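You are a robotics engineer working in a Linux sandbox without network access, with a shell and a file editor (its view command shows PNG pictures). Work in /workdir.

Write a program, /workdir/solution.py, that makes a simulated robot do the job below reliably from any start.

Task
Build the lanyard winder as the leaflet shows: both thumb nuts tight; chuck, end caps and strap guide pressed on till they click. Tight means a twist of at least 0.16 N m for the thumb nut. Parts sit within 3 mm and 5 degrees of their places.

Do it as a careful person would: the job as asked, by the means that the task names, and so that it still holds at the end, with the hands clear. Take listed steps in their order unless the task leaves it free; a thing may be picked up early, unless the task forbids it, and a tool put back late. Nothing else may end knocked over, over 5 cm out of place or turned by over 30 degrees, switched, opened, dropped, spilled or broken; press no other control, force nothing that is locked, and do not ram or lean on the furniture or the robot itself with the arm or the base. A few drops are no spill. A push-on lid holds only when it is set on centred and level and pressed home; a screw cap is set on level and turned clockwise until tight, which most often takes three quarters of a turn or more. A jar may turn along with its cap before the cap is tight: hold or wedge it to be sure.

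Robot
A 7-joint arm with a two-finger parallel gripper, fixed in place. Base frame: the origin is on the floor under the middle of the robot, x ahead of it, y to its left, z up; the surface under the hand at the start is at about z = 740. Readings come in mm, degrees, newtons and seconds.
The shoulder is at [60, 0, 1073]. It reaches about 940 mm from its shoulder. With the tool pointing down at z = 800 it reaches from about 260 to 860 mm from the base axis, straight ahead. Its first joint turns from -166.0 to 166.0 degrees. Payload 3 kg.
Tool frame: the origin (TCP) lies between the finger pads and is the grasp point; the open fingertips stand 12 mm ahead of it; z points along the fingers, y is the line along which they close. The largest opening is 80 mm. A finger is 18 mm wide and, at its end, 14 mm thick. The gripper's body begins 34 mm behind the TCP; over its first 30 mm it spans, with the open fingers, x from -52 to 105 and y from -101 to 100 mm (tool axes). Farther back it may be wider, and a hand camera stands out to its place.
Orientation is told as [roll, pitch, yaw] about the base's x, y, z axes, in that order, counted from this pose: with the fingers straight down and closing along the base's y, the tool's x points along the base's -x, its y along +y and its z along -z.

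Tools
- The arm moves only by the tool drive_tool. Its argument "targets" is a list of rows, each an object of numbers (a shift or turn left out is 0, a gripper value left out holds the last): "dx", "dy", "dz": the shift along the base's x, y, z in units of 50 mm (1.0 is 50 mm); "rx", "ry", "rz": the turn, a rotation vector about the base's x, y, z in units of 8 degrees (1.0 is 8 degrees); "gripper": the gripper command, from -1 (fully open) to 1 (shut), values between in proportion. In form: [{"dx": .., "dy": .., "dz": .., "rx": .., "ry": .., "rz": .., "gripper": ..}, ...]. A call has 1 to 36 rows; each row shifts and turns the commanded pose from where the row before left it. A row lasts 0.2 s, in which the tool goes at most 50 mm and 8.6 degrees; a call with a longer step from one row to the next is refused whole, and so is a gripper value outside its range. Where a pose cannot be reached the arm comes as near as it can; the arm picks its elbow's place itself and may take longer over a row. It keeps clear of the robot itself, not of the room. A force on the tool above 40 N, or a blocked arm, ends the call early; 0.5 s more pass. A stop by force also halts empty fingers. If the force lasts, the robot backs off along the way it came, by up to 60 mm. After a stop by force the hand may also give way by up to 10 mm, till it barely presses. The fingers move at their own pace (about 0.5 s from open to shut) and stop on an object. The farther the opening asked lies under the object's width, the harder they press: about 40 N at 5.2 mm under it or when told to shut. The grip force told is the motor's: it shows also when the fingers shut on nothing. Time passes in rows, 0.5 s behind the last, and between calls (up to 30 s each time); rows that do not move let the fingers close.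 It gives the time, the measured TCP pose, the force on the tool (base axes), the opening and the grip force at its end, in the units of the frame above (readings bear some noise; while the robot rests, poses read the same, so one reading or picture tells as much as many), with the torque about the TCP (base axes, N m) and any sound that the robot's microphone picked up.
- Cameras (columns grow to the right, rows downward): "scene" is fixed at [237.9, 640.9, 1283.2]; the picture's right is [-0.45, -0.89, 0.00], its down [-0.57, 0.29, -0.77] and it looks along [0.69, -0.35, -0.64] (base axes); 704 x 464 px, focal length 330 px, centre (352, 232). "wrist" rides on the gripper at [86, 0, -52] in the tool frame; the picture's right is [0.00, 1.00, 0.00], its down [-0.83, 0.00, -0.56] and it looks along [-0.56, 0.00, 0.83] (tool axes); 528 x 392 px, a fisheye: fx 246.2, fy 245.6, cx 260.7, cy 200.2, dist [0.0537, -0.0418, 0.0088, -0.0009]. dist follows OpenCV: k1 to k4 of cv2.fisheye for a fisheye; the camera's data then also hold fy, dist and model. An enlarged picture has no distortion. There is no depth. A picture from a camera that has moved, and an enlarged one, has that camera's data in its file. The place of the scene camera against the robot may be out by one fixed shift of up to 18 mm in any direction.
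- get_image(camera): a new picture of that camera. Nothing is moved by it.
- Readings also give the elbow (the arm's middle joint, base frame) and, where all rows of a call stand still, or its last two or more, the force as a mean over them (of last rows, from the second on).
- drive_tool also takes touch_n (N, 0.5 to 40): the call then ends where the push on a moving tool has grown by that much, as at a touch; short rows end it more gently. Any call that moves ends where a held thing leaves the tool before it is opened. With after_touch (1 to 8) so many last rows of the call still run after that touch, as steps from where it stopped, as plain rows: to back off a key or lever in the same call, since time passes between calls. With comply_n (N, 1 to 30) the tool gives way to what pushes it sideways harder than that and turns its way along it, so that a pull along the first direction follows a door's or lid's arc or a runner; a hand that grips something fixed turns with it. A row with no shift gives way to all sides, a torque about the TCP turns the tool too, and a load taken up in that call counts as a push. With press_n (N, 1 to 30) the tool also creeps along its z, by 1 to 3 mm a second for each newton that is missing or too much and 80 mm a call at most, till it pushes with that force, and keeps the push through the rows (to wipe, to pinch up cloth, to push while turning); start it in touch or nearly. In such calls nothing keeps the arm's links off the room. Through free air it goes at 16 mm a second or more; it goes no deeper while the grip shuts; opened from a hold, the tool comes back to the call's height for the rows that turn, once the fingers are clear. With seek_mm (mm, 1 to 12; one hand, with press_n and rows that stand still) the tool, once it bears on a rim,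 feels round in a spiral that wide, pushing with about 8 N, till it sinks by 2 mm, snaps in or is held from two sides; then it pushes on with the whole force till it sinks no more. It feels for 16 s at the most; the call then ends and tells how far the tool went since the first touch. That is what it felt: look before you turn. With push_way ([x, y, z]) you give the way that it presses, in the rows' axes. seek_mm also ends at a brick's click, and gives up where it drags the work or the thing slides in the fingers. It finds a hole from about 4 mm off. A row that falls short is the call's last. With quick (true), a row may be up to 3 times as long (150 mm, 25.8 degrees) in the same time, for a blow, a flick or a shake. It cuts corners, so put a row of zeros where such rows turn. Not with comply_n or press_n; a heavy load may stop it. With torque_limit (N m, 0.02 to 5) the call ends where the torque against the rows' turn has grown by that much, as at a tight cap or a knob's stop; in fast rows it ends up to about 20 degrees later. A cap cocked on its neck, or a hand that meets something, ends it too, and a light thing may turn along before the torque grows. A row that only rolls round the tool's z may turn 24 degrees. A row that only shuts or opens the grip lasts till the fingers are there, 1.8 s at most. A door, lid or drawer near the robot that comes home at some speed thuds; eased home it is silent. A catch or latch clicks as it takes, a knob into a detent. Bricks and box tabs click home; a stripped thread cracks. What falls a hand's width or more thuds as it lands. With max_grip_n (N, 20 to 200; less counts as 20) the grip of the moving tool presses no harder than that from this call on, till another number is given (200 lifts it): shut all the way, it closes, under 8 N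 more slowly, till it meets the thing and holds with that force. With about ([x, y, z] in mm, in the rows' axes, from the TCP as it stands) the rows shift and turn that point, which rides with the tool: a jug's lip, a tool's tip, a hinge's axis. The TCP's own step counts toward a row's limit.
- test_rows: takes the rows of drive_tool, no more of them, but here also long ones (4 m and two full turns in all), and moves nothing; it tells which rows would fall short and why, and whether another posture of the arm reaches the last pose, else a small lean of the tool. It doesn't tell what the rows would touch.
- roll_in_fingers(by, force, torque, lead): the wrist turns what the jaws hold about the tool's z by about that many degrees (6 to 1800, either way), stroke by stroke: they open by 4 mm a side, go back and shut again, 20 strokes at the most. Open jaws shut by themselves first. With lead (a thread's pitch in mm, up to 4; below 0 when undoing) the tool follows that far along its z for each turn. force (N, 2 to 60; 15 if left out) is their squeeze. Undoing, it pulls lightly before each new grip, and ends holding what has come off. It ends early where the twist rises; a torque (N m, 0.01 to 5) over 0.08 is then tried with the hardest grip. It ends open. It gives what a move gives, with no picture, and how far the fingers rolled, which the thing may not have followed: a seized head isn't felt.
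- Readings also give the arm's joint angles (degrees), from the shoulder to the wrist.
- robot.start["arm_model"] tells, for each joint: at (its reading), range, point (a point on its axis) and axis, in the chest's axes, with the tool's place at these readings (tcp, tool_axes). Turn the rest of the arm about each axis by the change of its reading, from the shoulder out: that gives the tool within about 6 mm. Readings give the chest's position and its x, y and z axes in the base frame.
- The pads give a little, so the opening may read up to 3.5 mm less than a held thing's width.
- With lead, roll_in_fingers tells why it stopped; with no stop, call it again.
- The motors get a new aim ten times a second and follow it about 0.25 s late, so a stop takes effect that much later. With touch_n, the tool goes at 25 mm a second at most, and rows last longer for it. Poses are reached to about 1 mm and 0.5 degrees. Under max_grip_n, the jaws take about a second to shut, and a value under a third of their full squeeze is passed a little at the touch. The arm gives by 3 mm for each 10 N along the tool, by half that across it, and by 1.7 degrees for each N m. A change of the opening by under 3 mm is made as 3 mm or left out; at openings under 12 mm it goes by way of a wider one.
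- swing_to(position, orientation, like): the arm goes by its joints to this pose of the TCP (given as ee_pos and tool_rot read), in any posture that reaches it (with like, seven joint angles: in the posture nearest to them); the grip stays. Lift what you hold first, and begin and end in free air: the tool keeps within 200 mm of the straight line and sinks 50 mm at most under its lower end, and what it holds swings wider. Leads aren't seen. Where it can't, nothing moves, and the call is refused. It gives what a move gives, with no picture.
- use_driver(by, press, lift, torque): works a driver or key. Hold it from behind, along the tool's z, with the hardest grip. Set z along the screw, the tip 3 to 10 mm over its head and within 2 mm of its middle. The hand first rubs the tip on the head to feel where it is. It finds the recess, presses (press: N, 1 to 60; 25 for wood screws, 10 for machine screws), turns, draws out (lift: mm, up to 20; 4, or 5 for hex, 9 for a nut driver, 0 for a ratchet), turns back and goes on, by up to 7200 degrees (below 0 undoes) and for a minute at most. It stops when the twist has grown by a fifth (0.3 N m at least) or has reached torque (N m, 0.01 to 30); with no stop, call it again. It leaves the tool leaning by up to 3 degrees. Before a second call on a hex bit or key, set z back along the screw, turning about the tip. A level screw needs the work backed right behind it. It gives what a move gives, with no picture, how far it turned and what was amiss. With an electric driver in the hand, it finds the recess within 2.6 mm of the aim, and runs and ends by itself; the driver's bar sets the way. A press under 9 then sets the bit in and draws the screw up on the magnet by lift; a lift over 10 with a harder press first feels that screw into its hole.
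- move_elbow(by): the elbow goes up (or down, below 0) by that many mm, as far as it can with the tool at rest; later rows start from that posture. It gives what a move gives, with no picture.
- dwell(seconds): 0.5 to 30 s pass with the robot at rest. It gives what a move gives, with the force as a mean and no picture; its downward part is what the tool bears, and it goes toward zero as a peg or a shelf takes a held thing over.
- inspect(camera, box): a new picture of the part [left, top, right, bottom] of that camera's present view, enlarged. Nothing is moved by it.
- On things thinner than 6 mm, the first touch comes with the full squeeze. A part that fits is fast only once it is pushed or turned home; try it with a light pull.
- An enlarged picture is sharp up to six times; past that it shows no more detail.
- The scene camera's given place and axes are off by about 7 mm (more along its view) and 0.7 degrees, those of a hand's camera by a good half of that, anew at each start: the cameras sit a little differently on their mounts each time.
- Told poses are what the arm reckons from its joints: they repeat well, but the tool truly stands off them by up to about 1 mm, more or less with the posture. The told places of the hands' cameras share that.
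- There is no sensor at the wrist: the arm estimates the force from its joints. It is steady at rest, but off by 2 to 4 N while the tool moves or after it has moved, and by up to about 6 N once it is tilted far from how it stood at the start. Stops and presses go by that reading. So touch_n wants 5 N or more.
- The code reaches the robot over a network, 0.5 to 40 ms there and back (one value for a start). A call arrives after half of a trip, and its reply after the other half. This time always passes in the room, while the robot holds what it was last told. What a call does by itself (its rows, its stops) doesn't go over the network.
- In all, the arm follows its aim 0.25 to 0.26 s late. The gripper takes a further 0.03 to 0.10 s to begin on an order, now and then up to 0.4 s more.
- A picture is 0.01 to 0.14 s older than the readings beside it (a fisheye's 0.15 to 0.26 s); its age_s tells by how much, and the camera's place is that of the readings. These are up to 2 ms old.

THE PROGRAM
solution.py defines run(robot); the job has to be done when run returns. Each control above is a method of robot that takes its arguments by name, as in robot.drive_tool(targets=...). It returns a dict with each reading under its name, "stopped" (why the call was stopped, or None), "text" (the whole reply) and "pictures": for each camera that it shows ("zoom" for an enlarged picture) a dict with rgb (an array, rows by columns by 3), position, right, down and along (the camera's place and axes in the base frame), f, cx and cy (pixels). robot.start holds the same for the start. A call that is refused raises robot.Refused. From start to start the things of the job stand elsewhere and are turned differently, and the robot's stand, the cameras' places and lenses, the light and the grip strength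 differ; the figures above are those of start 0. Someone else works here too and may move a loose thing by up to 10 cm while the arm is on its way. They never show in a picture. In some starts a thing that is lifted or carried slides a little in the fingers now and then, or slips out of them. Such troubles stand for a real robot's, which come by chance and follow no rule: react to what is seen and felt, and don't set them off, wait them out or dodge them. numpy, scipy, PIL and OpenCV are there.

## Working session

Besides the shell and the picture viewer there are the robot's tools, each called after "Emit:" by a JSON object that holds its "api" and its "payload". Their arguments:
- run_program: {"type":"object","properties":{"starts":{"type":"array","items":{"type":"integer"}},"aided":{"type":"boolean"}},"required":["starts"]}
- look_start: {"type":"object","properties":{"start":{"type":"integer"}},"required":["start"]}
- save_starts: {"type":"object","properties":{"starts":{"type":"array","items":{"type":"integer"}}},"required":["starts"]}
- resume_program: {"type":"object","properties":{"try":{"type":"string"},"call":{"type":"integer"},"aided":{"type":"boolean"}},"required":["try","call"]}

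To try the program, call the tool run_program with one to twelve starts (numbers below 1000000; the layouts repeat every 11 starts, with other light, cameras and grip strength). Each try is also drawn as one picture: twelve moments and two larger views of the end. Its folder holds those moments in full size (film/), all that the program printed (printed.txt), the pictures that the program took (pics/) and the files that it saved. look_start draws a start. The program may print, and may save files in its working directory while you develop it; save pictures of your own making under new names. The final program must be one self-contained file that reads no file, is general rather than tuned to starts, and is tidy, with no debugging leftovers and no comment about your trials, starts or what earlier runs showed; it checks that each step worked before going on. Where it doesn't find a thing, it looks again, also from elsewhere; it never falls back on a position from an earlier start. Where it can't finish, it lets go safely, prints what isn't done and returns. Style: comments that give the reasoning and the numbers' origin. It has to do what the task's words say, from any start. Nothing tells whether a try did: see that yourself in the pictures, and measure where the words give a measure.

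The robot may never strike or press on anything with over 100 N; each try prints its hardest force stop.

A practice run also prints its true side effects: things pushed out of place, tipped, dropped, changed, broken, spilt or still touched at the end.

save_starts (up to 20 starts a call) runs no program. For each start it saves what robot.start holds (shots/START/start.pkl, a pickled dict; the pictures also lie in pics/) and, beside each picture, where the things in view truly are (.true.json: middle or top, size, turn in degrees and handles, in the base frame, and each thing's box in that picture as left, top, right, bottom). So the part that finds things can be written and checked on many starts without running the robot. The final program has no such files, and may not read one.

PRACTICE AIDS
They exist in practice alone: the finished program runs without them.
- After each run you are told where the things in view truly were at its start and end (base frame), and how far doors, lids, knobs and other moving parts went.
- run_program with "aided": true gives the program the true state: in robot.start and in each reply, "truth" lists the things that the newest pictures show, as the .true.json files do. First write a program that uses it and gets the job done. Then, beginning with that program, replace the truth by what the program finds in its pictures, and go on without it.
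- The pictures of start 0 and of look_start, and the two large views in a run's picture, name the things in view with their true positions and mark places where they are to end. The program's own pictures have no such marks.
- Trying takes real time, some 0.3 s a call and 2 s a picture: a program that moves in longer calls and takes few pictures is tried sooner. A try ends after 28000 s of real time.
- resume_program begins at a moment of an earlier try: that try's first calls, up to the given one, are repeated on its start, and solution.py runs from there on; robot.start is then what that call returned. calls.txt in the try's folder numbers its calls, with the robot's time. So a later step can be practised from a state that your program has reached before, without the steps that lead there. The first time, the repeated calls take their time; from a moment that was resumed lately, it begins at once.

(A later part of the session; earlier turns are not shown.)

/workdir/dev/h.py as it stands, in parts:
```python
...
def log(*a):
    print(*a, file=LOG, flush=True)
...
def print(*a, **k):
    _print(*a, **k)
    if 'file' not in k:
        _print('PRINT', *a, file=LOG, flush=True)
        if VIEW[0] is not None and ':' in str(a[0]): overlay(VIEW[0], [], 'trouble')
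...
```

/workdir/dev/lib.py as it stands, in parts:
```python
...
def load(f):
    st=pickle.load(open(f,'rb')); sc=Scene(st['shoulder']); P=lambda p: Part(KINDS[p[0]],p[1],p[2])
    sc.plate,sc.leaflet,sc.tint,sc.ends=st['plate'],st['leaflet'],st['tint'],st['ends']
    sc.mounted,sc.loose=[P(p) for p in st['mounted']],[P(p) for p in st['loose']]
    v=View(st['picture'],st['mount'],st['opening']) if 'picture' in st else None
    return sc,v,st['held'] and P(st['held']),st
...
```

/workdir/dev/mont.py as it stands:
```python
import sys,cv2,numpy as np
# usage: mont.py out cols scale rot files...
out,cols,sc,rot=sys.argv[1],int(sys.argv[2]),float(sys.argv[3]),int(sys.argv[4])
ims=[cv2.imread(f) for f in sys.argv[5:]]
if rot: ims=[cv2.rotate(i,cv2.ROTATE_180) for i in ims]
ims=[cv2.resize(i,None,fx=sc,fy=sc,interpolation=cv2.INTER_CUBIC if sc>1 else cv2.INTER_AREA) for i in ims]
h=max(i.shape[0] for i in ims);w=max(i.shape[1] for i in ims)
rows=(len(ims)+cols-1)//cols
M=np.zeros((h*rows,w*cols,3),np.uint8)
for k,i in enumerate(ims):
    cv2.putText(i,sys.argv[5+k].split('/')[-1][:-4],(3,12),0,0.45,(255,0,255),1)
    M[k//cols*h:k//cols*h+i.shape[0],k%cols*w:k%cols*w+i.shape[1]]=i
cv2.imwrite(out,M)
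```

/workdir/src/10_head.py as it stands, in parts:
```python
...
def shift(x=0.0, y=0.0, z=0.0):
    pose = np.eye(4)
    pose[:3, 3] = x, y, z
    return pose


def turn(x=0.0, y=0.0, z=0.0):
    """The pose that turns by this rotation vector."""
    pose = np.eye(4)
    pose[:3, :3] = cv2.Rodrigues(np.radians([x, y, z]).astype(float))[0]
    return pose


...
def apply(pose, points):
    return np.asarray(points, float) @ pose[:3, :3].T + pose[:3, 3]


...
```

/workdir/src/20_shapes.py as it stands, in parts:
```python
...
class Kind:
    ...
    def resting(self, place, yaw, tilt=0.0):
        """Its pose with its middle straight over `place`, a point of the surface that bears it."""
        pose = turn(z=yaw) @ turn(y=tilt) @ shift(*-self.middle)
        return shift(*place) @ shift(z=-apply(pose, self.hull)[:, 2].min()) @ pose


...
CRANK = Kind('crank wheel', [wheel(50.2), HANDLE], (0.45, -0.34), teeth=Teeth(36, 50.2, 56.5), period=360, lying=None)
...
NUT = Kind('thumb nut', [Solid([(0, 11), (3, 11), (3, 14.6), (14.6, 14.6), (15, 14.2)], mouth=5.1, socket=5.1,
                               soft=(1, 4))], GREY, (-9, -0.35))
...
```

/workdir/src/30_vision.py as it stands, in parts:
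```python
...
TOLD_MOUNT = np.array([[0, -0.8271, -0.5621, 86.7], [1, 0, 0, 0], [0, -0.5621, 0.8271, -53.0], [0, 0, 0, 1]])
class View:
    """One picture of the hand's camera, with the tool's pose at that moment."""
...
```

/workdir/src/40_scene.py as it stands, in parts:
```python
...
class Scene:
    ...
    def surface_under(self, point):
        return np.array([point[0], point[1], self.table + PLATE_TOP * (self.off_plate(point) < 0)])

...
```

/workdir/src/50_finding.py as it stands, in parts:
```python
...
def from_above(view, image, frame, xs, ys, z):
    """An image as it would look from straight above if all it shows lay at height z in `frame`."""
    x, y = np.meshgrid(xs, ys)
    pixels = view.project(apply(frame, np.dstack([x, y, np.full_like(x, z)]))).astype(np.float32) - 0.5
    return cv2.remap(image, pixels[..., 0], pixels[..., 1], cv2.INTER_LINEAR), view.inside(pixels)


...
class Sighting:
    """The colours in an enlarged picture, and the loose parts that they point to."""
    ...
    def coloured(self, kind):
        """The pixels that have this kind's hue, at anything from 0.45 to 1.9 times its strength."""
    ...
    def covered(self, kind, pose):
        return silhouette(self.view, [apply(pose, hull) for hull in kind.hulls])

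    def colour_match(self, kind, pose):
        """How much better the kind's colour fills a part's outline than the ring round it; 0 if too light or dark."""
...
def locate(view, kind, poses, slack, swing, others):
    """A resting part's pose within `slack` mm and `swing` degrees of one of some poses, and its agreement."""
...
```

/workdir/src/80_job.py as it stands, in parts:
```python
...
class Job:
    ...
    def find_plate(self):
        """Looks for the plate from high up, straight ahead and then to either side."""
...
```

Emit:
{"api": "run_program", "payload": {"starts": [25,26,27,30]}}

```text
start 25: the program ran to its end; ended at 1284 s after 784 calls; force stops 0; side effects: none; picture: runs/018_start25/film.png
truly, at the start (base frame, mm): brass bush middle [698.0, -100.0, 745.0], turned 102.0 degrees; brass bush middle [548.0, -237.0, 745.0], turned 4.0 degrees; brass bush middle [398.0, -309.0, 745.0], turned 121.0 degrees; crank wheel middle [902.0, -291.0, 765.0], turned 21.0 degrees; white gear middle [807.0, -47.0, 752.0], turned 124.0 degrees; blue gear middle [619.0, -161.0, 756.0], turned -150.0 degrees; guide roller middle [580.0, -554.0, 754.0], turned 5.0 degrees; guide roller middle [441.0, -635.0, 754.0], turned 92.0 degrees; guide roller middle [312.0, -376.0, 754.0], turned -95.0 degrees; thumb nut middle [211.0, -453.0, 747.0], turned -14.0 degrees; thumb nut middle [344.0, -536.0, 747.0], turned 30.0 degrees; card chuck middle [288.0, -814.0, 752.0], turned 18.0 degrees; end cap middle [360.0, -601.0, 747.0], turned -114.0 degrees; end cap middle [275.0, -501.0, 747.0], turned 25.0 degrees; end cap middle [451.0, -702.0, 747.0], turned 26.0 degrees; strap guide middle [160.0, -728.0, 750.0], turned -157.0 degrees
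truly, at the end (base frame, mm): crank wheel middle [629.0, -318.0, 790.0], turned -136.0 degrees; white gear middle [573.0, -374.0, 777.0], turned -166.0 degrees; blue gear middle [542.0, -406.0, 781.0], turned 67.0 degrees; guide roller middle [580.0, -554.0, 754.0], turned 5.0 degrees; guide roller middle [441.0, -635.0, 754.0], turned 92.0 degrees; guide roller middle [312.0, -376.0, 754.0], turned -95.0 degrees; thumb nut middle [574.0, -374.0, 797.0], turned 41.0 degrees; thumb nut middle [629.0, -318.0, 797.0], turned 50.0 degrees; card chuck middle [288.0, -814.0, 752.0], turned 18.0 degrees; end cap middle [360.0, -601.0, 747.0], turned -114.0 degrees; end cap middle [275.0, -501.0, 747.0], turned 25.0 degrees; end cap middle [451.0, -702.0, 747.0], turned 26.0 degrees; strap guide middle [160.0, -728.0, 750.0], turned -157.0 degrees; winder base middle [551.0, -396.0, 795.0], turned -135.0 degrees; winder leaflet middle [729.0, -597.0, 873.0], turned -134.0 degrees
crank wheel on gear post 1: the crank wheel is not as it was seen
crank wheel on gear post 1: the crank wheel is not as it was seen
thumb nut on gear post 2: the thumb nut is not on its post
thumb nut on gear post 2: no thumb nut can be found or reached
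thumb nut on gear post 2: no thumb nut can be found or reached
thumb nut on gear post 2: no thumb nut can be found or reached
thumb nut on gear post 2: no thumb nut can be found or reached
thumb nut on gear post 2: no thumb nut can be found or reached
Stopped: thumb nut on gear post 2 failed six times. Not done: thumb nut on gear post 2; chuck on the blue gear; roller on roller post 1; roller on roller post 2; roller on roller post 3; end cap on roller post 1; end cap on roller post 2; end cap on roller post 3; strap guide on the square post
real 1139 cpu 116

start 26: the program ran to its end; ended at 395 s after 302 calls; force stops 0; side effects: none; picture: runs/018_start26/film.png
truly, at the start (base frame, mm): brass bush middle [463.0, 216.0, 745.0], turned -148.0 degrees; brass bush middle [441.0, 11.0, 745.0], turned -2.0 degrees; brass bush middle [718.0, 268.0, 745.0], turned -5.0 degrees; crank wheel middle [824.0, 417.0, 765.0], turned -38.0 degrees; white gear middle [580.0, 412.0, 752.0], turned -96.0 degrees; blue gear middle [573.0, 554.0, 756.0], turned -33.0 degrees; guide roller middle [785.0, -166.0, 754.0], turned 2.0 degrees; guide roller middle [641.0, -195.0, 754.0], turned -2.0 degrees; guide roller middle [589.0, -213.0, 754.0], turned 135.0 degrees; thumb nut middle [495.0, -73.0, 747.0], turned 38.0 degrees; thumb nut middle [665.0, -433.0, 747.0], turned -77.0 degrees; card chuck middle [471.0, -294.0, 752.0], turned 165.0 degrees; end cap middle [762.0, 17.0, 747.0], turned -144.0 degrees; end cap middle [561.0, -410.0, 747.0], turned 5.0 degrees; strap guide middle [698.0, -365.0, 750.0], turned 38.0 degrees; winder base middle [620.0, 60.0, 795.0], turned -90.0 degrees
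truly, at the end (base frame, mm): crank wheel middle [620.0, 170.0, 790.0], turned -91.0 degrees; white gear middle [620.0, 91.0, 777.0], turned -53.0 degrees; blue gear middle [620.0, 46.0, 781.0], turned -171.0 degrees; guide roller middle [785.0, -166.0, 754.0], turned 2.0 degrees; guide roller middle [641.0, -195.0, 754.0], turned -2.0 degrees; guide roller middle [589.0, -213.0, 754.0], turned 135.0 degrees; thumb nut middle [495.0, -73.0, 747.0], turned 38.0 degrees; thumb nut middle [665.0, -433.0, 747.0], turned -77.0 degrees; card chuck middle [471.0, -294.0, 752.0], turned 165.0 degrees; end cap middle [762.0, 17.0, 747.0], turned -144.0 degrees; end cap middle [744.0, -104.0, 747.0], turned 128.0 degrees; end cap middle [561.0, -410.0, 747.0], turned 5.0 degrees; strap guide middle [698.0, -365.0, 750.0], turned 38.0 degrees; winder base middle [620.0, 60.0, 795.0], turned -90.0 degrees; winder leaflet middle [885.0, 102.0, 873.0], turned -90.0 degrees
thumb nut on gear post 1: the thumb nut is not as it was seen
thumb nut on gear post 1: the thumb nut is not as it was seen
thumb nut on gear post 1: the thumb nut is not as it was seen
thumb nut on gear post 1: the thumb nut is not as it was seen
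thumb nut on gear post 1: the thumb nut is not as it was seen
thumb nut on gear post 1: the thumb nut is not as it was seen
Stopped: thumb nut on gear post 1 failed six times. Not done: thumb nut on gear post 1; thumb nut on gear post 2; chuck on the blue gear; roller on roller post 1; roller on roller post 2; roller on roller post 3; end cap on roller post 1; end cap on roller post 2; end cap on roller post 3; strap guide on the square post
real 302 cpu 48

start 27: the program ran to its end; ended at 505 s after 352 calls; force stops 0; side effects: none; picture: runs/018_start27/film.png
truly, at the start (base frame, mm): brass bush middle [636.0, 551.0, 745.0], turned 77.0 degrees; brass bush middle [459.0, 293.0, 745.0], turned 173.0 degrees; brass bush middle [746.0, 234.0, 745.0], turned 60.0 degrees; crank wheel middle [792.0, 485.0, 765.0], turned 164.0 degrees; white gear middle [483.0, 427.0, 752.0], turned 51.0 degrees; blue gear middle [621.0, 618.0, 756.0], turned 122.0 degrees; guide roller middle [519.0, -79.0, 754.0], turned -113.0 degrees; guide roller middle [729.0, -69.0, 754.0], turned -26.0 degrees; guide roller middle [632.0, -277.0, 754.0], turned -155.0 degrees; thumb nut middle [617.0, -150.0, 747.0], turned -150.0 degrees; thumb nut middle [464.0, -264.0, 747.0], turned -152.0 degrees; card chuck middle [448.0, -126.0, 752.0], turned 15.0 degrees; end cap middle [733.0, 69.0, 747.0], turned -73.0 degrees; end cap middle [731.0, 18.0, 747.0], turned 28.0 degrees; end cap middle [596.0, -72.0, 747.0], turned -89.0 degrees; strap guide middle [691.0, -293.0, 750.0], turned 38.0 degrees
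truly, at the end (base frame, mm): crank wheel middle [620.0, 270.0, 790.0], turned -91.0 degrees; white gear middle [620.0, 192.0, 777.0], turned 80.0 degrees; blue gear middle [620.0, 146.0, 781.0], turned 117.0 degrees; guide roller middle [519.0, -79.0, 754.0], turned -113.0 degrees; guide roller middle [729.0, -69.0, 754.0], turned -26.0 degrees; guide roller middle [632.0, -277.0, 754.0], turned -155.0 degrees; thumb nut middle [617.0, -150.0, 747.0], turned -150.0 degrees; thumb nut middle [464.0, -264.0, 747.0], turned -152.0 degrees; card chuck middle [448.0, -126.0, 752.0], turned 15.0 degrees; end cap middle [733.0, 69.0, 747.0], turned -73.0 degrees; end cap middle [731.0, 18.0, 747.0], turned 28.0 degrees; end cap middle [596.0, -72.0, 747.0], turned -89.0 degrees; strap guide middle [691.0, -293.0, 750.0], turned 38.0 degrees; winder base middle [620.0, 160.0, 795.0], turned -90.0 degrees; winder leaflet middle [879.0, 165.0, 873.0], turned -90.0 degrees
thumb nut on gear post 1: the thumb nut is not as it was seen
thumb nut on gear post 1: the thumb nut is not as it was seen
thumb nut on gear post 1: the thumb nut is not as it was seen
thumb nut on gear post 1: the thumb nut is not as it was seen
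thumb nut on gear post 1: the thumb nut is not as it was seen
thumb nut on gear post 1: the thumb nut is not as it was seen
Stopped: thumb nut on gear post 1 failed six times. Not done: thumb nut on gear post 1; thumb nut on gear post 2; chuck on the blue gear; roller on roller post 1; roller on roller post 2; roller on roller post 3; end cap on roller post 1; end cap on roller post 2; end cap on roller post 3; strap guide on the square post
real 387 cpu 84

start 30: the program ran to its end; ended at 86 s after 67 calls; force stops 0; side effects: none; picture: runs/018_start30/film.png
truly, at the start (base frame, mm): brass bush middle [625.0, -52.0, 745.0], turned 127.0 degrees; brass bush middle [775.0, -41.0, 745.0], turned -21.0 degrees; brass bush middle [553.0, -131.0, 745.0], turned -16.0 degrees; crank wheel middle [900.0, -221.0, 765.0], turned -62.0 degrees; white gear middle [889.0, -15.0, 752.0], turned -124.0 degrees; blue gear middle [707.0, 74.0, 756.0], turned -145.0 degrees; guide roller middle [718.0, -373.0, 754.0], turned 51.0 degrees; guide roller middle [382.0, -632.0, 754.0], turned 89.0 degrees; guide roller middle [416.0, -532.0, 754.0], turned -87.0 degrees; thumb nut middle [472.0, -211.0, 747.0], turned -110.0 degrees; thumb nut middle [339.0, -347.0, 747.0], turned -70.0 degrees; card chuck middle [337.0, -703.0, 752.0], turned 143.0 degrees; end cap middle [673.0, -441.0, 747.0], turned -24.0 degrees; end cap middle [458.0, -642.0, 747.0], turned -144.0 degrees; end cap middle [467.0, -495.0, 747.0], turned -103.0 degrees; strap guide middle [205.0, -548.0, 750.0], turned 43.0 degrees
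truly, at the end (base frame, mm): brass bush middle [625.0, -52.0, 745.0], turned 127.0 degrees; brass bush middle [775.0, -41.0, 745.0], turned -21.0 degrees; brass bush middle [553.0, -131.0, 745.0], turned -16.0 degrees; crank wheel middle [900.0, -221.0, 765.0], turned -62.0 degrees; white gear middle [889.0, -15.0, 752.0], turned -124.0 degrees; blue gear middle [707.0, 74.0, 756.0], turned -145.0 degrees; guide roller middle [718.0, -373.0, 754.0], turned 51.0 degrees; guide roller middle [382.0, -632.0, 754.0], turned 89.0 degrees; guide roller middle [416.0, -532.0, 754.0], turned -87.0 degrees; thumb nut middle [472.0, -211.0, 747.0], turned -110.0 degrees; thumb nut middle [339.0, -347.0, 747.0], turned -70.0 degrees; card chuck middle [337.0, -703.0, 752.0], turned 143.0 degrees; end cap middle [673.0, -441.0, 747.0], turned -24.0 degrees; end cap middle [458.0, -642.0, 747.0], turned -144.0 degrees; end cap middle [467.0, -495.0, 747.0], turned -103.0 degrees; strap guide middle [205.0, -548.0, 750.0], turned 43.0 degrees
the first look round: the plate is not in sight
the first look round: the plate is not in sight
the first look round: the plate is not in sight
the first look round: the plate is not in sight
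the first look round: the plate is not in sight
the first look round: the plate is not in sight
Stopped: the first look round failed six times. Not done: brass bush on gear post 1; brass bush on gear post 2; brass bush on gear post 3; crank wheel on gear post 1; white gear on gear post 2; blue gear on gear post 3; thumb nut on gear post 1; thumb nut on gear post 2; chuck on the blue gear; roller on roller post 1; roller on roller post 2; roller on roller post 3; end cap on roller post 1; end cap on roller post 2; end cap on roller post 3; strap guide on the square post
real 57 cpu 13
```

```bash
cd /workdir; for S in 25 26 27 30; do ls runs/018_start$S/*trouble* | tr '\n' ' '; echo; done; ls runs/018_start30/pics | head; W=200 ./lg 018_start25 | grep -v '^  #' | sed -n '1,200p' | cut -c1-220 | grep -n -B3 -A1 PRINT | head -70
```

```text
runs/018_start25/o125_trouble.png runs/018_start25/o138_trouble.png runs/018_start25/o448_trouble.png runs/018_start25/o522_trouble.png runs/018_start25/o586_trouble.png runs/018_start25/o651_trouble.png runs/018_start25/o717_trouble.png runs/018_start25/o782_trouble.png 
runs/018_start26/o229_trouble.png runs/018_start26/o243_trouble.png runs/018_start26/o257_trouble.png runs/018_start26/o271_trouble.png runs/018_start26/o285_trouble.png runs/018_start26/o299_trouble.png 
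runs/018_start27/o284_trouble.png runs/018_start27/o297_trouble.png runs/018_start27/o310_trouble.png runs/018_start27/o323_trouble.png runs/018_start27/o336_trouble.png runs/018_start27/o349_trouble.png 

000_scene.json
000_scene.png
000_wrist.json
000_wrist.png
005_wrist.json
005_wrist.png
009_wrist.json
009_wrist.png
013_wrist.json
013_wrist.png
33-===== crank wheel on gear post 1 real 128 cpu 18
34-take_in [('crank wheel', [901.0, -291.0, 765.0], 0, (0.91))]
35-pick crank wheel [ 900.84 -290.51  764.95] lean 25 cost 28 drop
36:PRINT crank wheel on gear post 1: the crank wheel is not as it was seen
37-take_in [('crank wheel', [901.0, -290.0, 765.0], 0, (1.05))]
38-===== crank wheel on gear post 1 real 139 cpu 21
39-take_in [('crank wheel', [901.0, -290.0, 765.0], 0, (0.9))]
40-pick crank wheel [ 900.81 -290.31  764.94] lean 20 cost 28 drop
41:PRINT crank wheel on gear post 1: the crank wheel is not as it was seen
42-take_in [('crank wheel', [901.0, -291.0, 765.0], 0, (1.05))]
--
92-plate_in 0.71 [-0.41  0.84  0.03]
93-see_mounted uvz [-31.63  -0.24  56.3 ] tilt 0.0 yaw -170.0 above 5.97 agree 0.60
94-plate_in 0.83 [ 0.56 -0.56 -0.19]
95:PRINT thumb nut on gear post 2: the thumb nut is not on its post
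96-take_in [('roller', [580.0, -554.0, 754.0], 0, (1.12)), ('thumb nut', [593.0, -382.0, 768.0], 90, (0.75))]
--
118-take_in [('roller', [580.0, -553.0, 754.0], 0, (1.32)), ('roller', [441.0, -633.0, 754.0], 0, (1.26))]
119-take_in []
120-take_in []
121:PRINT thumb nut on gear post 2: no thumb nut can be found or reached
122-take_in []
--
141-take_in [('roller', [581.0, -553.0, 754.0], 0, (1.28)), ('roller', [441.0, -633.0, 754.0], 0, (1.26))]
142-take_in []
143-take_in []
144:PRINT thumb nut on gear post 2: no thumb nut can be found or reached
145-take_in []
--
164-take_in [('roller', [581.0, -553.0, 754.0], 0, (1.29)), ('roller', [441.0, -633.0, 754.0], 0, (1.23))]
165-take_in []
166-take_in []
167:PRINT thumb nut on gear post 2: no thumb nut can be found or reached
168-take_in []
--
187-take_in [('roller', [581.0, -553.0, 754.0], 0, (1.31)), ('roller', [441.0, -633.0, 754.0], 0, (1.28))]
188-take_in []
189-take_in []
190:PRINT thumb nut on gear post 2: no thumb nut can be found or reached
191-take_in []ls: cannot access 'runs/018_start30/*trouble*': No such file or directory
```

```bash
cd /workdir && python dev/mont.py v/m.png 3 0.9 0 runs/018_start25/o125_trouble.png runs/018_start25/o448_trouble.png runs/018_start26/o229_trouble.png runs/018_start27/o284_trouble.png runs/018_start30/pics/005_wrist.png runs/018_start30/pics/009_wrist.png
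```

```text
(no output)
```

View /workdir/v/m.png

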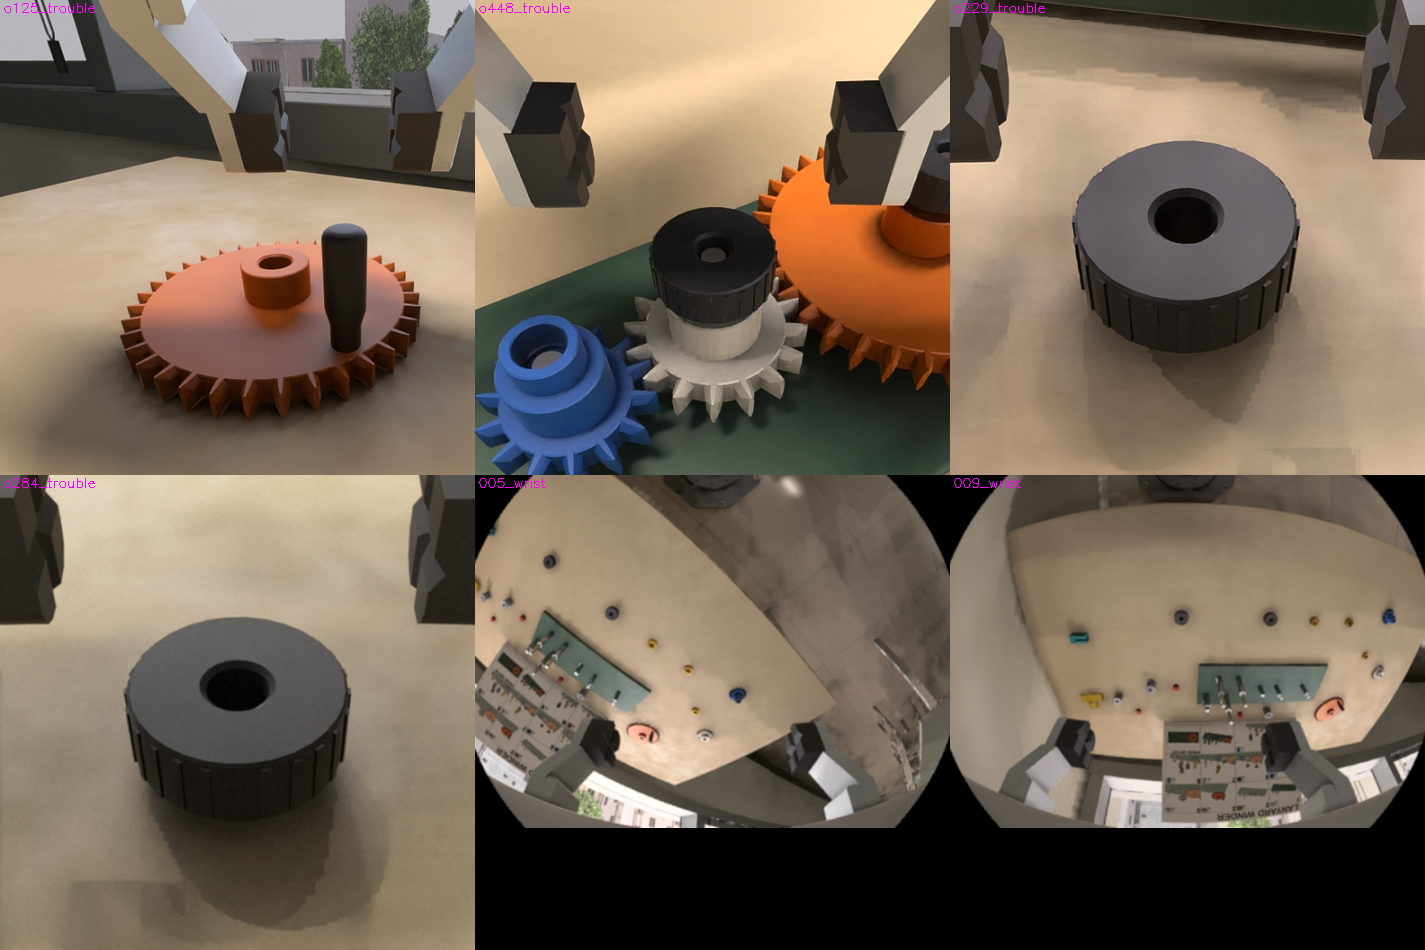

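```bash
cd /workdir && cat > dev/d1.py <<'E'
exec(open('dev/lib.py').read())
for f,kind,pt in (('018_start25/v125',CRANK,(901,-291,765)),('018_start25/v138',CRANK,(901,-291,765)),('018_start26/v229',NUT,(495,-73,747)),('018_start27/v284',NUT,None)):
    sc,v,held,st=load(f'runs/{f}_z.pkl')
    part=min((p for p in sc.loose if p.kind is kind),key=lambda p:np.linalg.norm(p.middle-v.tool[:3,3]))
    t0=sc.tint.copy(); s=Sighting(v,sc)
    print(f,'tint',t0,sc.tint,'bare',s.bare.mean(),part.middle)
    for tilt in (0,kind.lying,180):
        if tilt is None: continue
        period=360 if tilt==kind.lying else 0
        pose,e=locate(v,kind,[kind.resting(sc.surface_under(part.middle),y,tilt) for y in np.arange(0,period or 1,30)],6+.2*kind.radius,15*bool(period),[])
        sh=s.covered(kind,pose)
        print('  tilt',tilt,'edges %.2f'%e,'colour %.2f'%s.colour_match(kind,pose),apply(pose,kind.middle),'tint',np.percentile(s.tints[sh],[20,50,80],axis=0).T.ravel(),'light',np.percentile(s.light[sh],[20,50,80])-np.median(s.light[s.bare&~sh]),'filled',(sh&s.coloured(kind)).sum()/sh.sum())
E
python dev/d1.py; python - <<'E'
exec(open('dev/lib.py').read())
for n in ('005','009','013'):
    j=json.load(open(f'runs/018_start30/pics/{n}_wrist.json')); j['rgb']=cv2.imread(f'runs/018_start30/pics/{n}_wrist.png')[...,::-1]
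    v=View(j,TOLD_MOUNT,80); print(find_plate(v,740))
    P=shift(622.6,-325.3,740)@turn(z=-135)
    rgb,seen=from_above(v,v.rgb,P,np.arange(-170.,170,4),np.arange(-60.,60,4),14); rgb=rgb.astype(float)+8
    print(np.percentile(np.log(rgb[...,1]/rgb[...,0]),[10,50,90]),np.percentile(rgb[...,1]/rgb[...,2],[10,50,90]))
    rgb,seen=from_above(v,v.rgb,P,np.arange(-170.,170,4),np.arange(-200.,-100,4),14); rgb=rgb.astype(float)+8
    print(' table',np.percentile(np.log(rgb[...,1]/rgb[...,0]),[10,50,90]))
E
```

```text
018_start25/v125 tint [ 0.14 -0.19] [ 0.14 -0.16] bare 0.6289564680899908 [ 900.84 -290.51  764.95]
  tilt 0 edges 0.18 colour 0.21 [ 885.12 -288.6   764.74] tint [ 0.01  0.2   0.46 -0.32 -0.01  0.07] light [-1.64 -0.65 -0.42] filled 0.20602108562894617
  tilt 180 edges 0.09 colour -0.07 [ 918.14 -273.45  764.84] tint [-0.03 -0.02 -0.   -0.    0.02  0.04] light [0.43 0.51 0.55] filled 0.009282147000958483
018_start25/v138 tint [ 0.14 -0.19] [ 0.14 -0.16] bare 0.6377446338383839 [ 900.81 -290.31  764.94]
  tilt 0 edges 0.61 colour 0.24 [ 900.42 -290.85  764.56] tint [ 0.14  0.27  0.52 -0.46 -0.04  0.09] light [-1.62 -0.55 -0.23] filled 0.23915824603689625
  tilt 180 edges 0.11 colour -0.10 [ 892.52 -271.98  764.82] tint [-0.02 -0.    0.27 -0.04  0.01  0.03] light [0.04 0.43 0.49] filled 0.038730949382314236
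018_start26/v229 tint [ 0.14 -0.17] [ 0.14 -0.16] bare 0.7612918962350781 [494.74 -73.37 747.47]
  tilt 0 edges 0.85 colour 0.00 [494.43 -73.2  747.88] tint [-0.1  -0.09 -0.01  0.05  0.19  0.2 ] light [-1.39 -0.4  -0.32] filled 0.7304327110495084
  tilt 90.0 edges 0.45 colour 0.00 [499.47 -72.31 754.48] tint [-0.1  -0.09  0.01 -0.01  0.19  0.2 ] light [-0.37 -0.29  0.17] filled 0.6501771793054572
  tilt 180 edges 0.27 colour 0.00 [496.05 -73.04 748.47] tint [-0.1  -0.09 -0.01  0.05  0.19  0.2 ] light [-1.39 -0.39 -0.32] filled 0.73022069774789
018_start27/v284 tint [ 0.1 -0.2] [ 0.09 -0.16] bare 0.8997646923783288 [ 617.14 -150.45  747.69]
  tilt 0 edges 0.81 colour 0.00 [ 616.98 -150.87  748.2 ] tint [-0.08 -0.07 -0.   -0.01  0.15  0.15] light [-1.6  -0.46 -0.36] filled 0.6663477583713427
  tilt 90.0 edges 0.28 colour 0.00 [ 606.77 -145.88  754.67] tint [-0.08 -0.05  0.01 -0.03  0.1   0.15] light [-1.6  -0.78 -0.36] filled 0.522429683142546
  tilt 180 edges 0.31 colour 0.00 [ 618.95 -150.72  748.91] tint [-0.08 -0.07 -0.   -0.    0.15  0.16] light [-1.6  -0.46 -0.36] filled 0.6743953952559997
(array([[   0.74,   -0.67,    0.  ,  612.  ],
       [   0.67,    0.74,    0.  , -336.  ],
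       [   0.  ,    0.  ,    1.  ,  740.  ],
       [   0.  ,    0.  ,    0.  ,    1.  ]]), np.float32(0.54775023))
[0.05 0.11 0.13] [1.04 1.09 1.12]
 table [-0.14 -0.13 -0.13]
(array([[   0.72,   -0.69,    0.  ,  628.  ],
       [   0.69,    0.72,    0.  , -324.  ],
       [   0.  ,    0.  ,    1.  ,  740.  ],
       [   0.  ,    0.  ,    0.  ,    1.  ]]), np.float32(0.32743865))
[0.06 0.08 0.11] [1.04 1.07 1.11]
 table [-0.14 -0.14 -0.13]
(array([[  -0.95,   -0.31,    0.  ,  492.  ],
       [   0.31,   -0.95,    0.  , -280.  ],
       [   0.  ,    0.  ,    1.  ,  740.  ],
       [   0.  ,    0.  ,    0.  ,    1.  ]]), np.float32(0.024109904))
[0.   0.   0.04] [1.   1.   1.04]
 table [-0.13 -0.12  0.  ]
```

```bash
cd /workdir && W=200 ./lg 018_start25 | grep -v '^  #' | sed -n '1,96p' | cut -c1-200 | grep -v '^take_in \[\]'; ls runs/018_start25/o*seat*
```

```text
take_in [('roller', [313.0, -374.0, 754.0], 0, (1.26)), ('roller', [443.0, -634.0, 754.0], 0, (1.14)), ('roller', [584.0, -553.0, 754.0], 0, (1.09)), ('thumb nut', [212.0, -451.0, 747.0], 0, (1.31)), 
take_in [('chuck', [289.0, -813.0, 752.0], 108, (1.23)), ('strap guide', [162.0, -726.0, 750.0], 90, (1.16)), ('roller', [443.0, -634.0, 754.0], 0, (1.13)), ('thumb nut', [212.0, -451.0, 747.0], 0, (1
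take_in [('crank wheel', [903.0, -290.0, 765.0], 0, (1.1)), ('blue gear', [619.0, -161.0, 756.0], 0, (0.89)), ('roller', [580.0, -554.0, 754.0], 0, (1.12)), ('brass bush', [398.0, -308.0, 745.0], 0, (
take_in [('crank wheel', [903.0, -290.0, 765.0], 0, (1.1)), ('white gear', [807.0, -45.0, 752.0], 0, (1.07)), ('blue gear', [619.0, -160.0, 756.0], 0, (0.96)), ('brass bush', [698.0, -99.0, 745.0], 0,
survey [ 550.8  -394.96  739.84] [array([611.96,   4.42,  -0.05]), array([-615.33,  -18.4 ,    0.36])] 16
===== brass bush on gear post 1 real 35 cpu 12
take_in [('white gear', [806.0, -46.0, 752.0], 0, (1.04)), ('blue gear', [618.0, -161.0, 756.0], 0, (1.07)), ('brass bush', [697.0, -99.0, 745.0], 0, (1.36))]
pick brass bush [696.94 -99.31 745.34] lean 0 cost 9 
picked [ 695.08 -100.53  745.94]
see_held 0.9030134805748969 shift [-0.01  0.59  0.1 ] turn [-0.05  0.5   0.  ]
plate_in 0.92 [-1.72 -0.65  0.33]
lined up brass bush on gear post 1 uvz [-108.72   -0.75   14.33] tilt 0.0 yaw 120.1 home z 769.6
plate_in 0.90 [-1.24 -0.95 -0.06]
see_mounted uvz [-108.96   -0.18   14.  ] tilt 0.0 yaw 120.1 above 0.06 agree 0.72
===== brass bush on gear post 2 real 64 cpu 14
take_in [('blue gear', [619.0, -161.0, 756.0], 0, (1.11)), ('brass bush', [547.0, -236.0, 745.0], 0, (1.36))]
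pick brass bush [ 546.95 -236.38  745.34] lean 0 cost 12 
picked [ 546.04 -236.83  745.49]
see_held 0.9271970733962673 shift [0.08 0.65 0.1 ] turn [-0.07  0.31  0.  ]
plate_in 0.83 [-1.74 -0.59  0.29]
lined up brass bush on gear post 2 uvz [-30.15  -0.81  14.29] tilt 0.0 yaw 139.9 home z 769.9
plate_in 0.86 [-1.58 -0.87 -0.01]
see_mounted uvz [-30.16  -0.5   13.72] tilt 0.0 yaw 139.9 above -0.27 agree 0.73
===== brass bush on gear post 3 real 96 cpu 16
take_in [('roller', [311.0, -375.0, 754.0], 0, (1.2)), ('brass bush', [398.0, -308.0, 745.0], 0, (1.36))]
pick brass bush [ 397.58 -307.68  745.35] lean 5 cost 18 
picked [ 396.39 -308.11  745.44]
see_held 0.7285790333696148 shift [-0.14  0.58 -0.04] turn [-0.09  0.29 -0.01]
plate_in 0.71 [ 0.5  -0.7  -0.14]
lined up brass bush on gear post 3 uvz [14.04  0.85 13.86] tilt 0.0 yaw 30.0 home z 770.1
plate_in 0.80 [ 0.56 -0.65  0.12]
see_mounted uvz [13.93  0.79 13.55] tilt 0.0 yaw 30.0 above -0.57 agree 0.69
===== crank wheel on gear post 1 real 128 cpu 18
take_in [('crank wheel', [901.0, -291.0, 765.0], 0, (0.91))]
pick crank wheel [ 900.84 -290.51  764.95] lean 25 cost 28 drop
PRINT crank wheel on gear post 1: the crank wheel is not as it was seen
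take_in [('crank wheel', [901.0, -290.0, 765.0], 0, (1.05))]
===== crank wheel on gear post 1 real 139 cpu 21
take_in [('crank wheel', [901.0, -290.0, 765.0], 0, (0.9))]
pick crank wheel [ 900.81 -290.31  764.94] lean 20 cost 28 drop
PRINT crank wheel on gear post 1: the crank wheel is not as it was seen
take_in [('crank wheel', [901.0, -291.0, 765.0], 0, (1.05))]
===== crank wheel on gear post 1 real 150 cpu 25
take_in [('crank wheel', [901.0, -290.0, 765.0], 0, (0.89))]
pick crank wheel [ 901.01 -290.46  764.95] lean 20 cost 28 drop
picked [ 900.56 -290.79  764.51]
see_held 0.4384008581503767 shift [ 0.27  0.5  -0.13] turn [-0.1  -0.19 -0.53]
take_in [('crank wheel', [600.0, 24.0, 765.0], 0, (1.08))]
pick crank wheel [599.8   24.14 765.02] lean 0 cost 9 
picked [599.41  23.2  765.03]
see_held 0.5202265585171895 shift [ 0.57  0.55 -0.21] turn [-0.09 -0.04 -0.53]
plate_in 0.83 [-1.42 -2.27 -0.25]
lined up crank wheel on gear post 1 uvz [-107.8     0.6    24.75] tilt 0.0 yaw -0.0 home z 789.0
plate_in 0.80 [-1.51 -2.31  0.16]
see_mounted uvz [-107.58    0.78   25.35] tilt 0.0 yaw -0.5 above 0.19 agree 0.55
===== white gear on gear post 2 real 205 cpu 29
take_in [('white gear', [805.0, -47.0, 752.0], 0, (1.05))]
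pick white gear [805.27 -46.61 751.89] lean 0 cost 5 
picked [804.49 -46.4  752.17]
see_held 0.4481126976066982 shift [-0.04  0.69 -0.08] turn [0.01 0.55 0.19]
plate_in 0.81 [-1.55 -1.94 -0.28]
lined up white gear on gear post 2 uvz [-29.33   0.27  24.72] tilt 0.0 yaw -145.2 home z 788.2
plate_in 0.75 [-1.85 -1.6   0.01]
see_mounted uvz [-29.17  -0.46  25.01] tilt 0.0 yaw -144.6 above 0.00 agree 0.61
===== blue gear on gear post 3 real 242 cpu 32
take_in [('blue gear', [618.0, -161.0, 756.0], 0, (0.96))]
pick blue gear [ 618.17 -160.91  755.84] lean 10 cost 9 
picked [ 616.56 -161.69  756.06]
see_held 0.61223858126445 shift [-0.48  0.8  -0.15] turn [ 0.06  0.26 -3.13]
plate_in 0.57 [ 0.63 -0.55 -0.06]
lined up blue gear on gear post 3 uvz [13.85  0.84 24.94] tilt 0.0 yaw -1.8 home z 789.3
plate_in 0.83 [ 0.78 -0.77 -0.07]
see_mounted uvz [13.67  1.16 24.94] tilt 0.0 yaw -3.1 above 0.01 agree 0.60
===== thumb nut on gear post 1 real 274 cpu 35
take_in [('roller', [441.0, -634.0, 754.0], 0, (1.16)), ('thumb nut', [344.0, -535.0, 747.0], 0, (1.2)), ('end cap', [360.0, -600.0, 747.0], 0, (1.33)), ('end cap', [275.0, -500.0, 747.0], 0, (1.31)),
pick thumb nut [ 344.5  -534.55  747.39] lean 0 cost 6 
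picked [ 342.45 -534.19  747.94]
see_held 0.8224107216824009 shift [-0.15  0.61  0.07] turn [-0.01 -0.04 -0.  ]
plate_in 0.76 [-1.6  -0.99 -0.04]
lined up thumb nut on gear post 1 uvz [-108.57   -0.43   50.26] tilt 0.0 yaw 160.0 home z 807.4
plate_in 0.51 [-1.17 -0.44 -0.38]
see_mounted uvz [-108.81   -0.22   57.69] tilt 0.0 yaw 160.0 above 7.76 agree 0.86
plate_in 0.77 [-0.59 -1.49 -0.46]
see_mounted uvz [-108.5     0.49   49.6 ] tilt 0.0 yaw 160.0 above -0.24 agree 0.71
===== thumb nut on gear post 2 real 543 cpu 39
take_in [('thumb nut', [211.0, -452.0, 747.0], 0, (1.28)), ('end cap', [276.0, -500.0, 747.0], 0, (1.37)), ('end cap', [361.0, -600.0, 747.0], 0, (1.36))]
pick thumb nut [ 211.11 -451.68  747.37] lean 5 cost 8 
picked [ 209.45 -451.18  747.97]
see_held 0.7950302744531285 shift [0.08 0.57 0.11] turn [-0.02 -0.09 -0.  ]
plate_in 0.69 [-1.14 -0.02 -0.12]
lined up thumb nut on gear post 2 uvz [-30.98  -0.79  50.18] tilt 0.0 yaw -170.0 home z 807.4
plate_in 0.71 [-0.41  0.84  0.03]
see_mounted uvz [-31.63  -0.24  56.3 ] tilt 0.0 yaw -170.0 above 5.97 agree 0.60
plate_in 0.83 [ 0.56 -0.56 -0.19]
PRINT thumb nut on gear post 2: the thumb nut is not on its post
take_in [('roller', [580.0, -554.0, 754.0], 0, (1.12)), ('thumb nut', [593.0, -382.0, 768.0], 90, (0.75))]
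runs/018_start25/o061_seat.png
runs/018_start25/o089_seat.png
runs/018_start25/o116_seat.png
runs/018_start25/o192_seat.png
runs/018_start25/o219_seat.png
runs/018_start25/o246_seat.png
runs/018_start25/o274_seat.png
runs/018_start25/o342_seat.png
runs/018_start25/o369_seat.png
```

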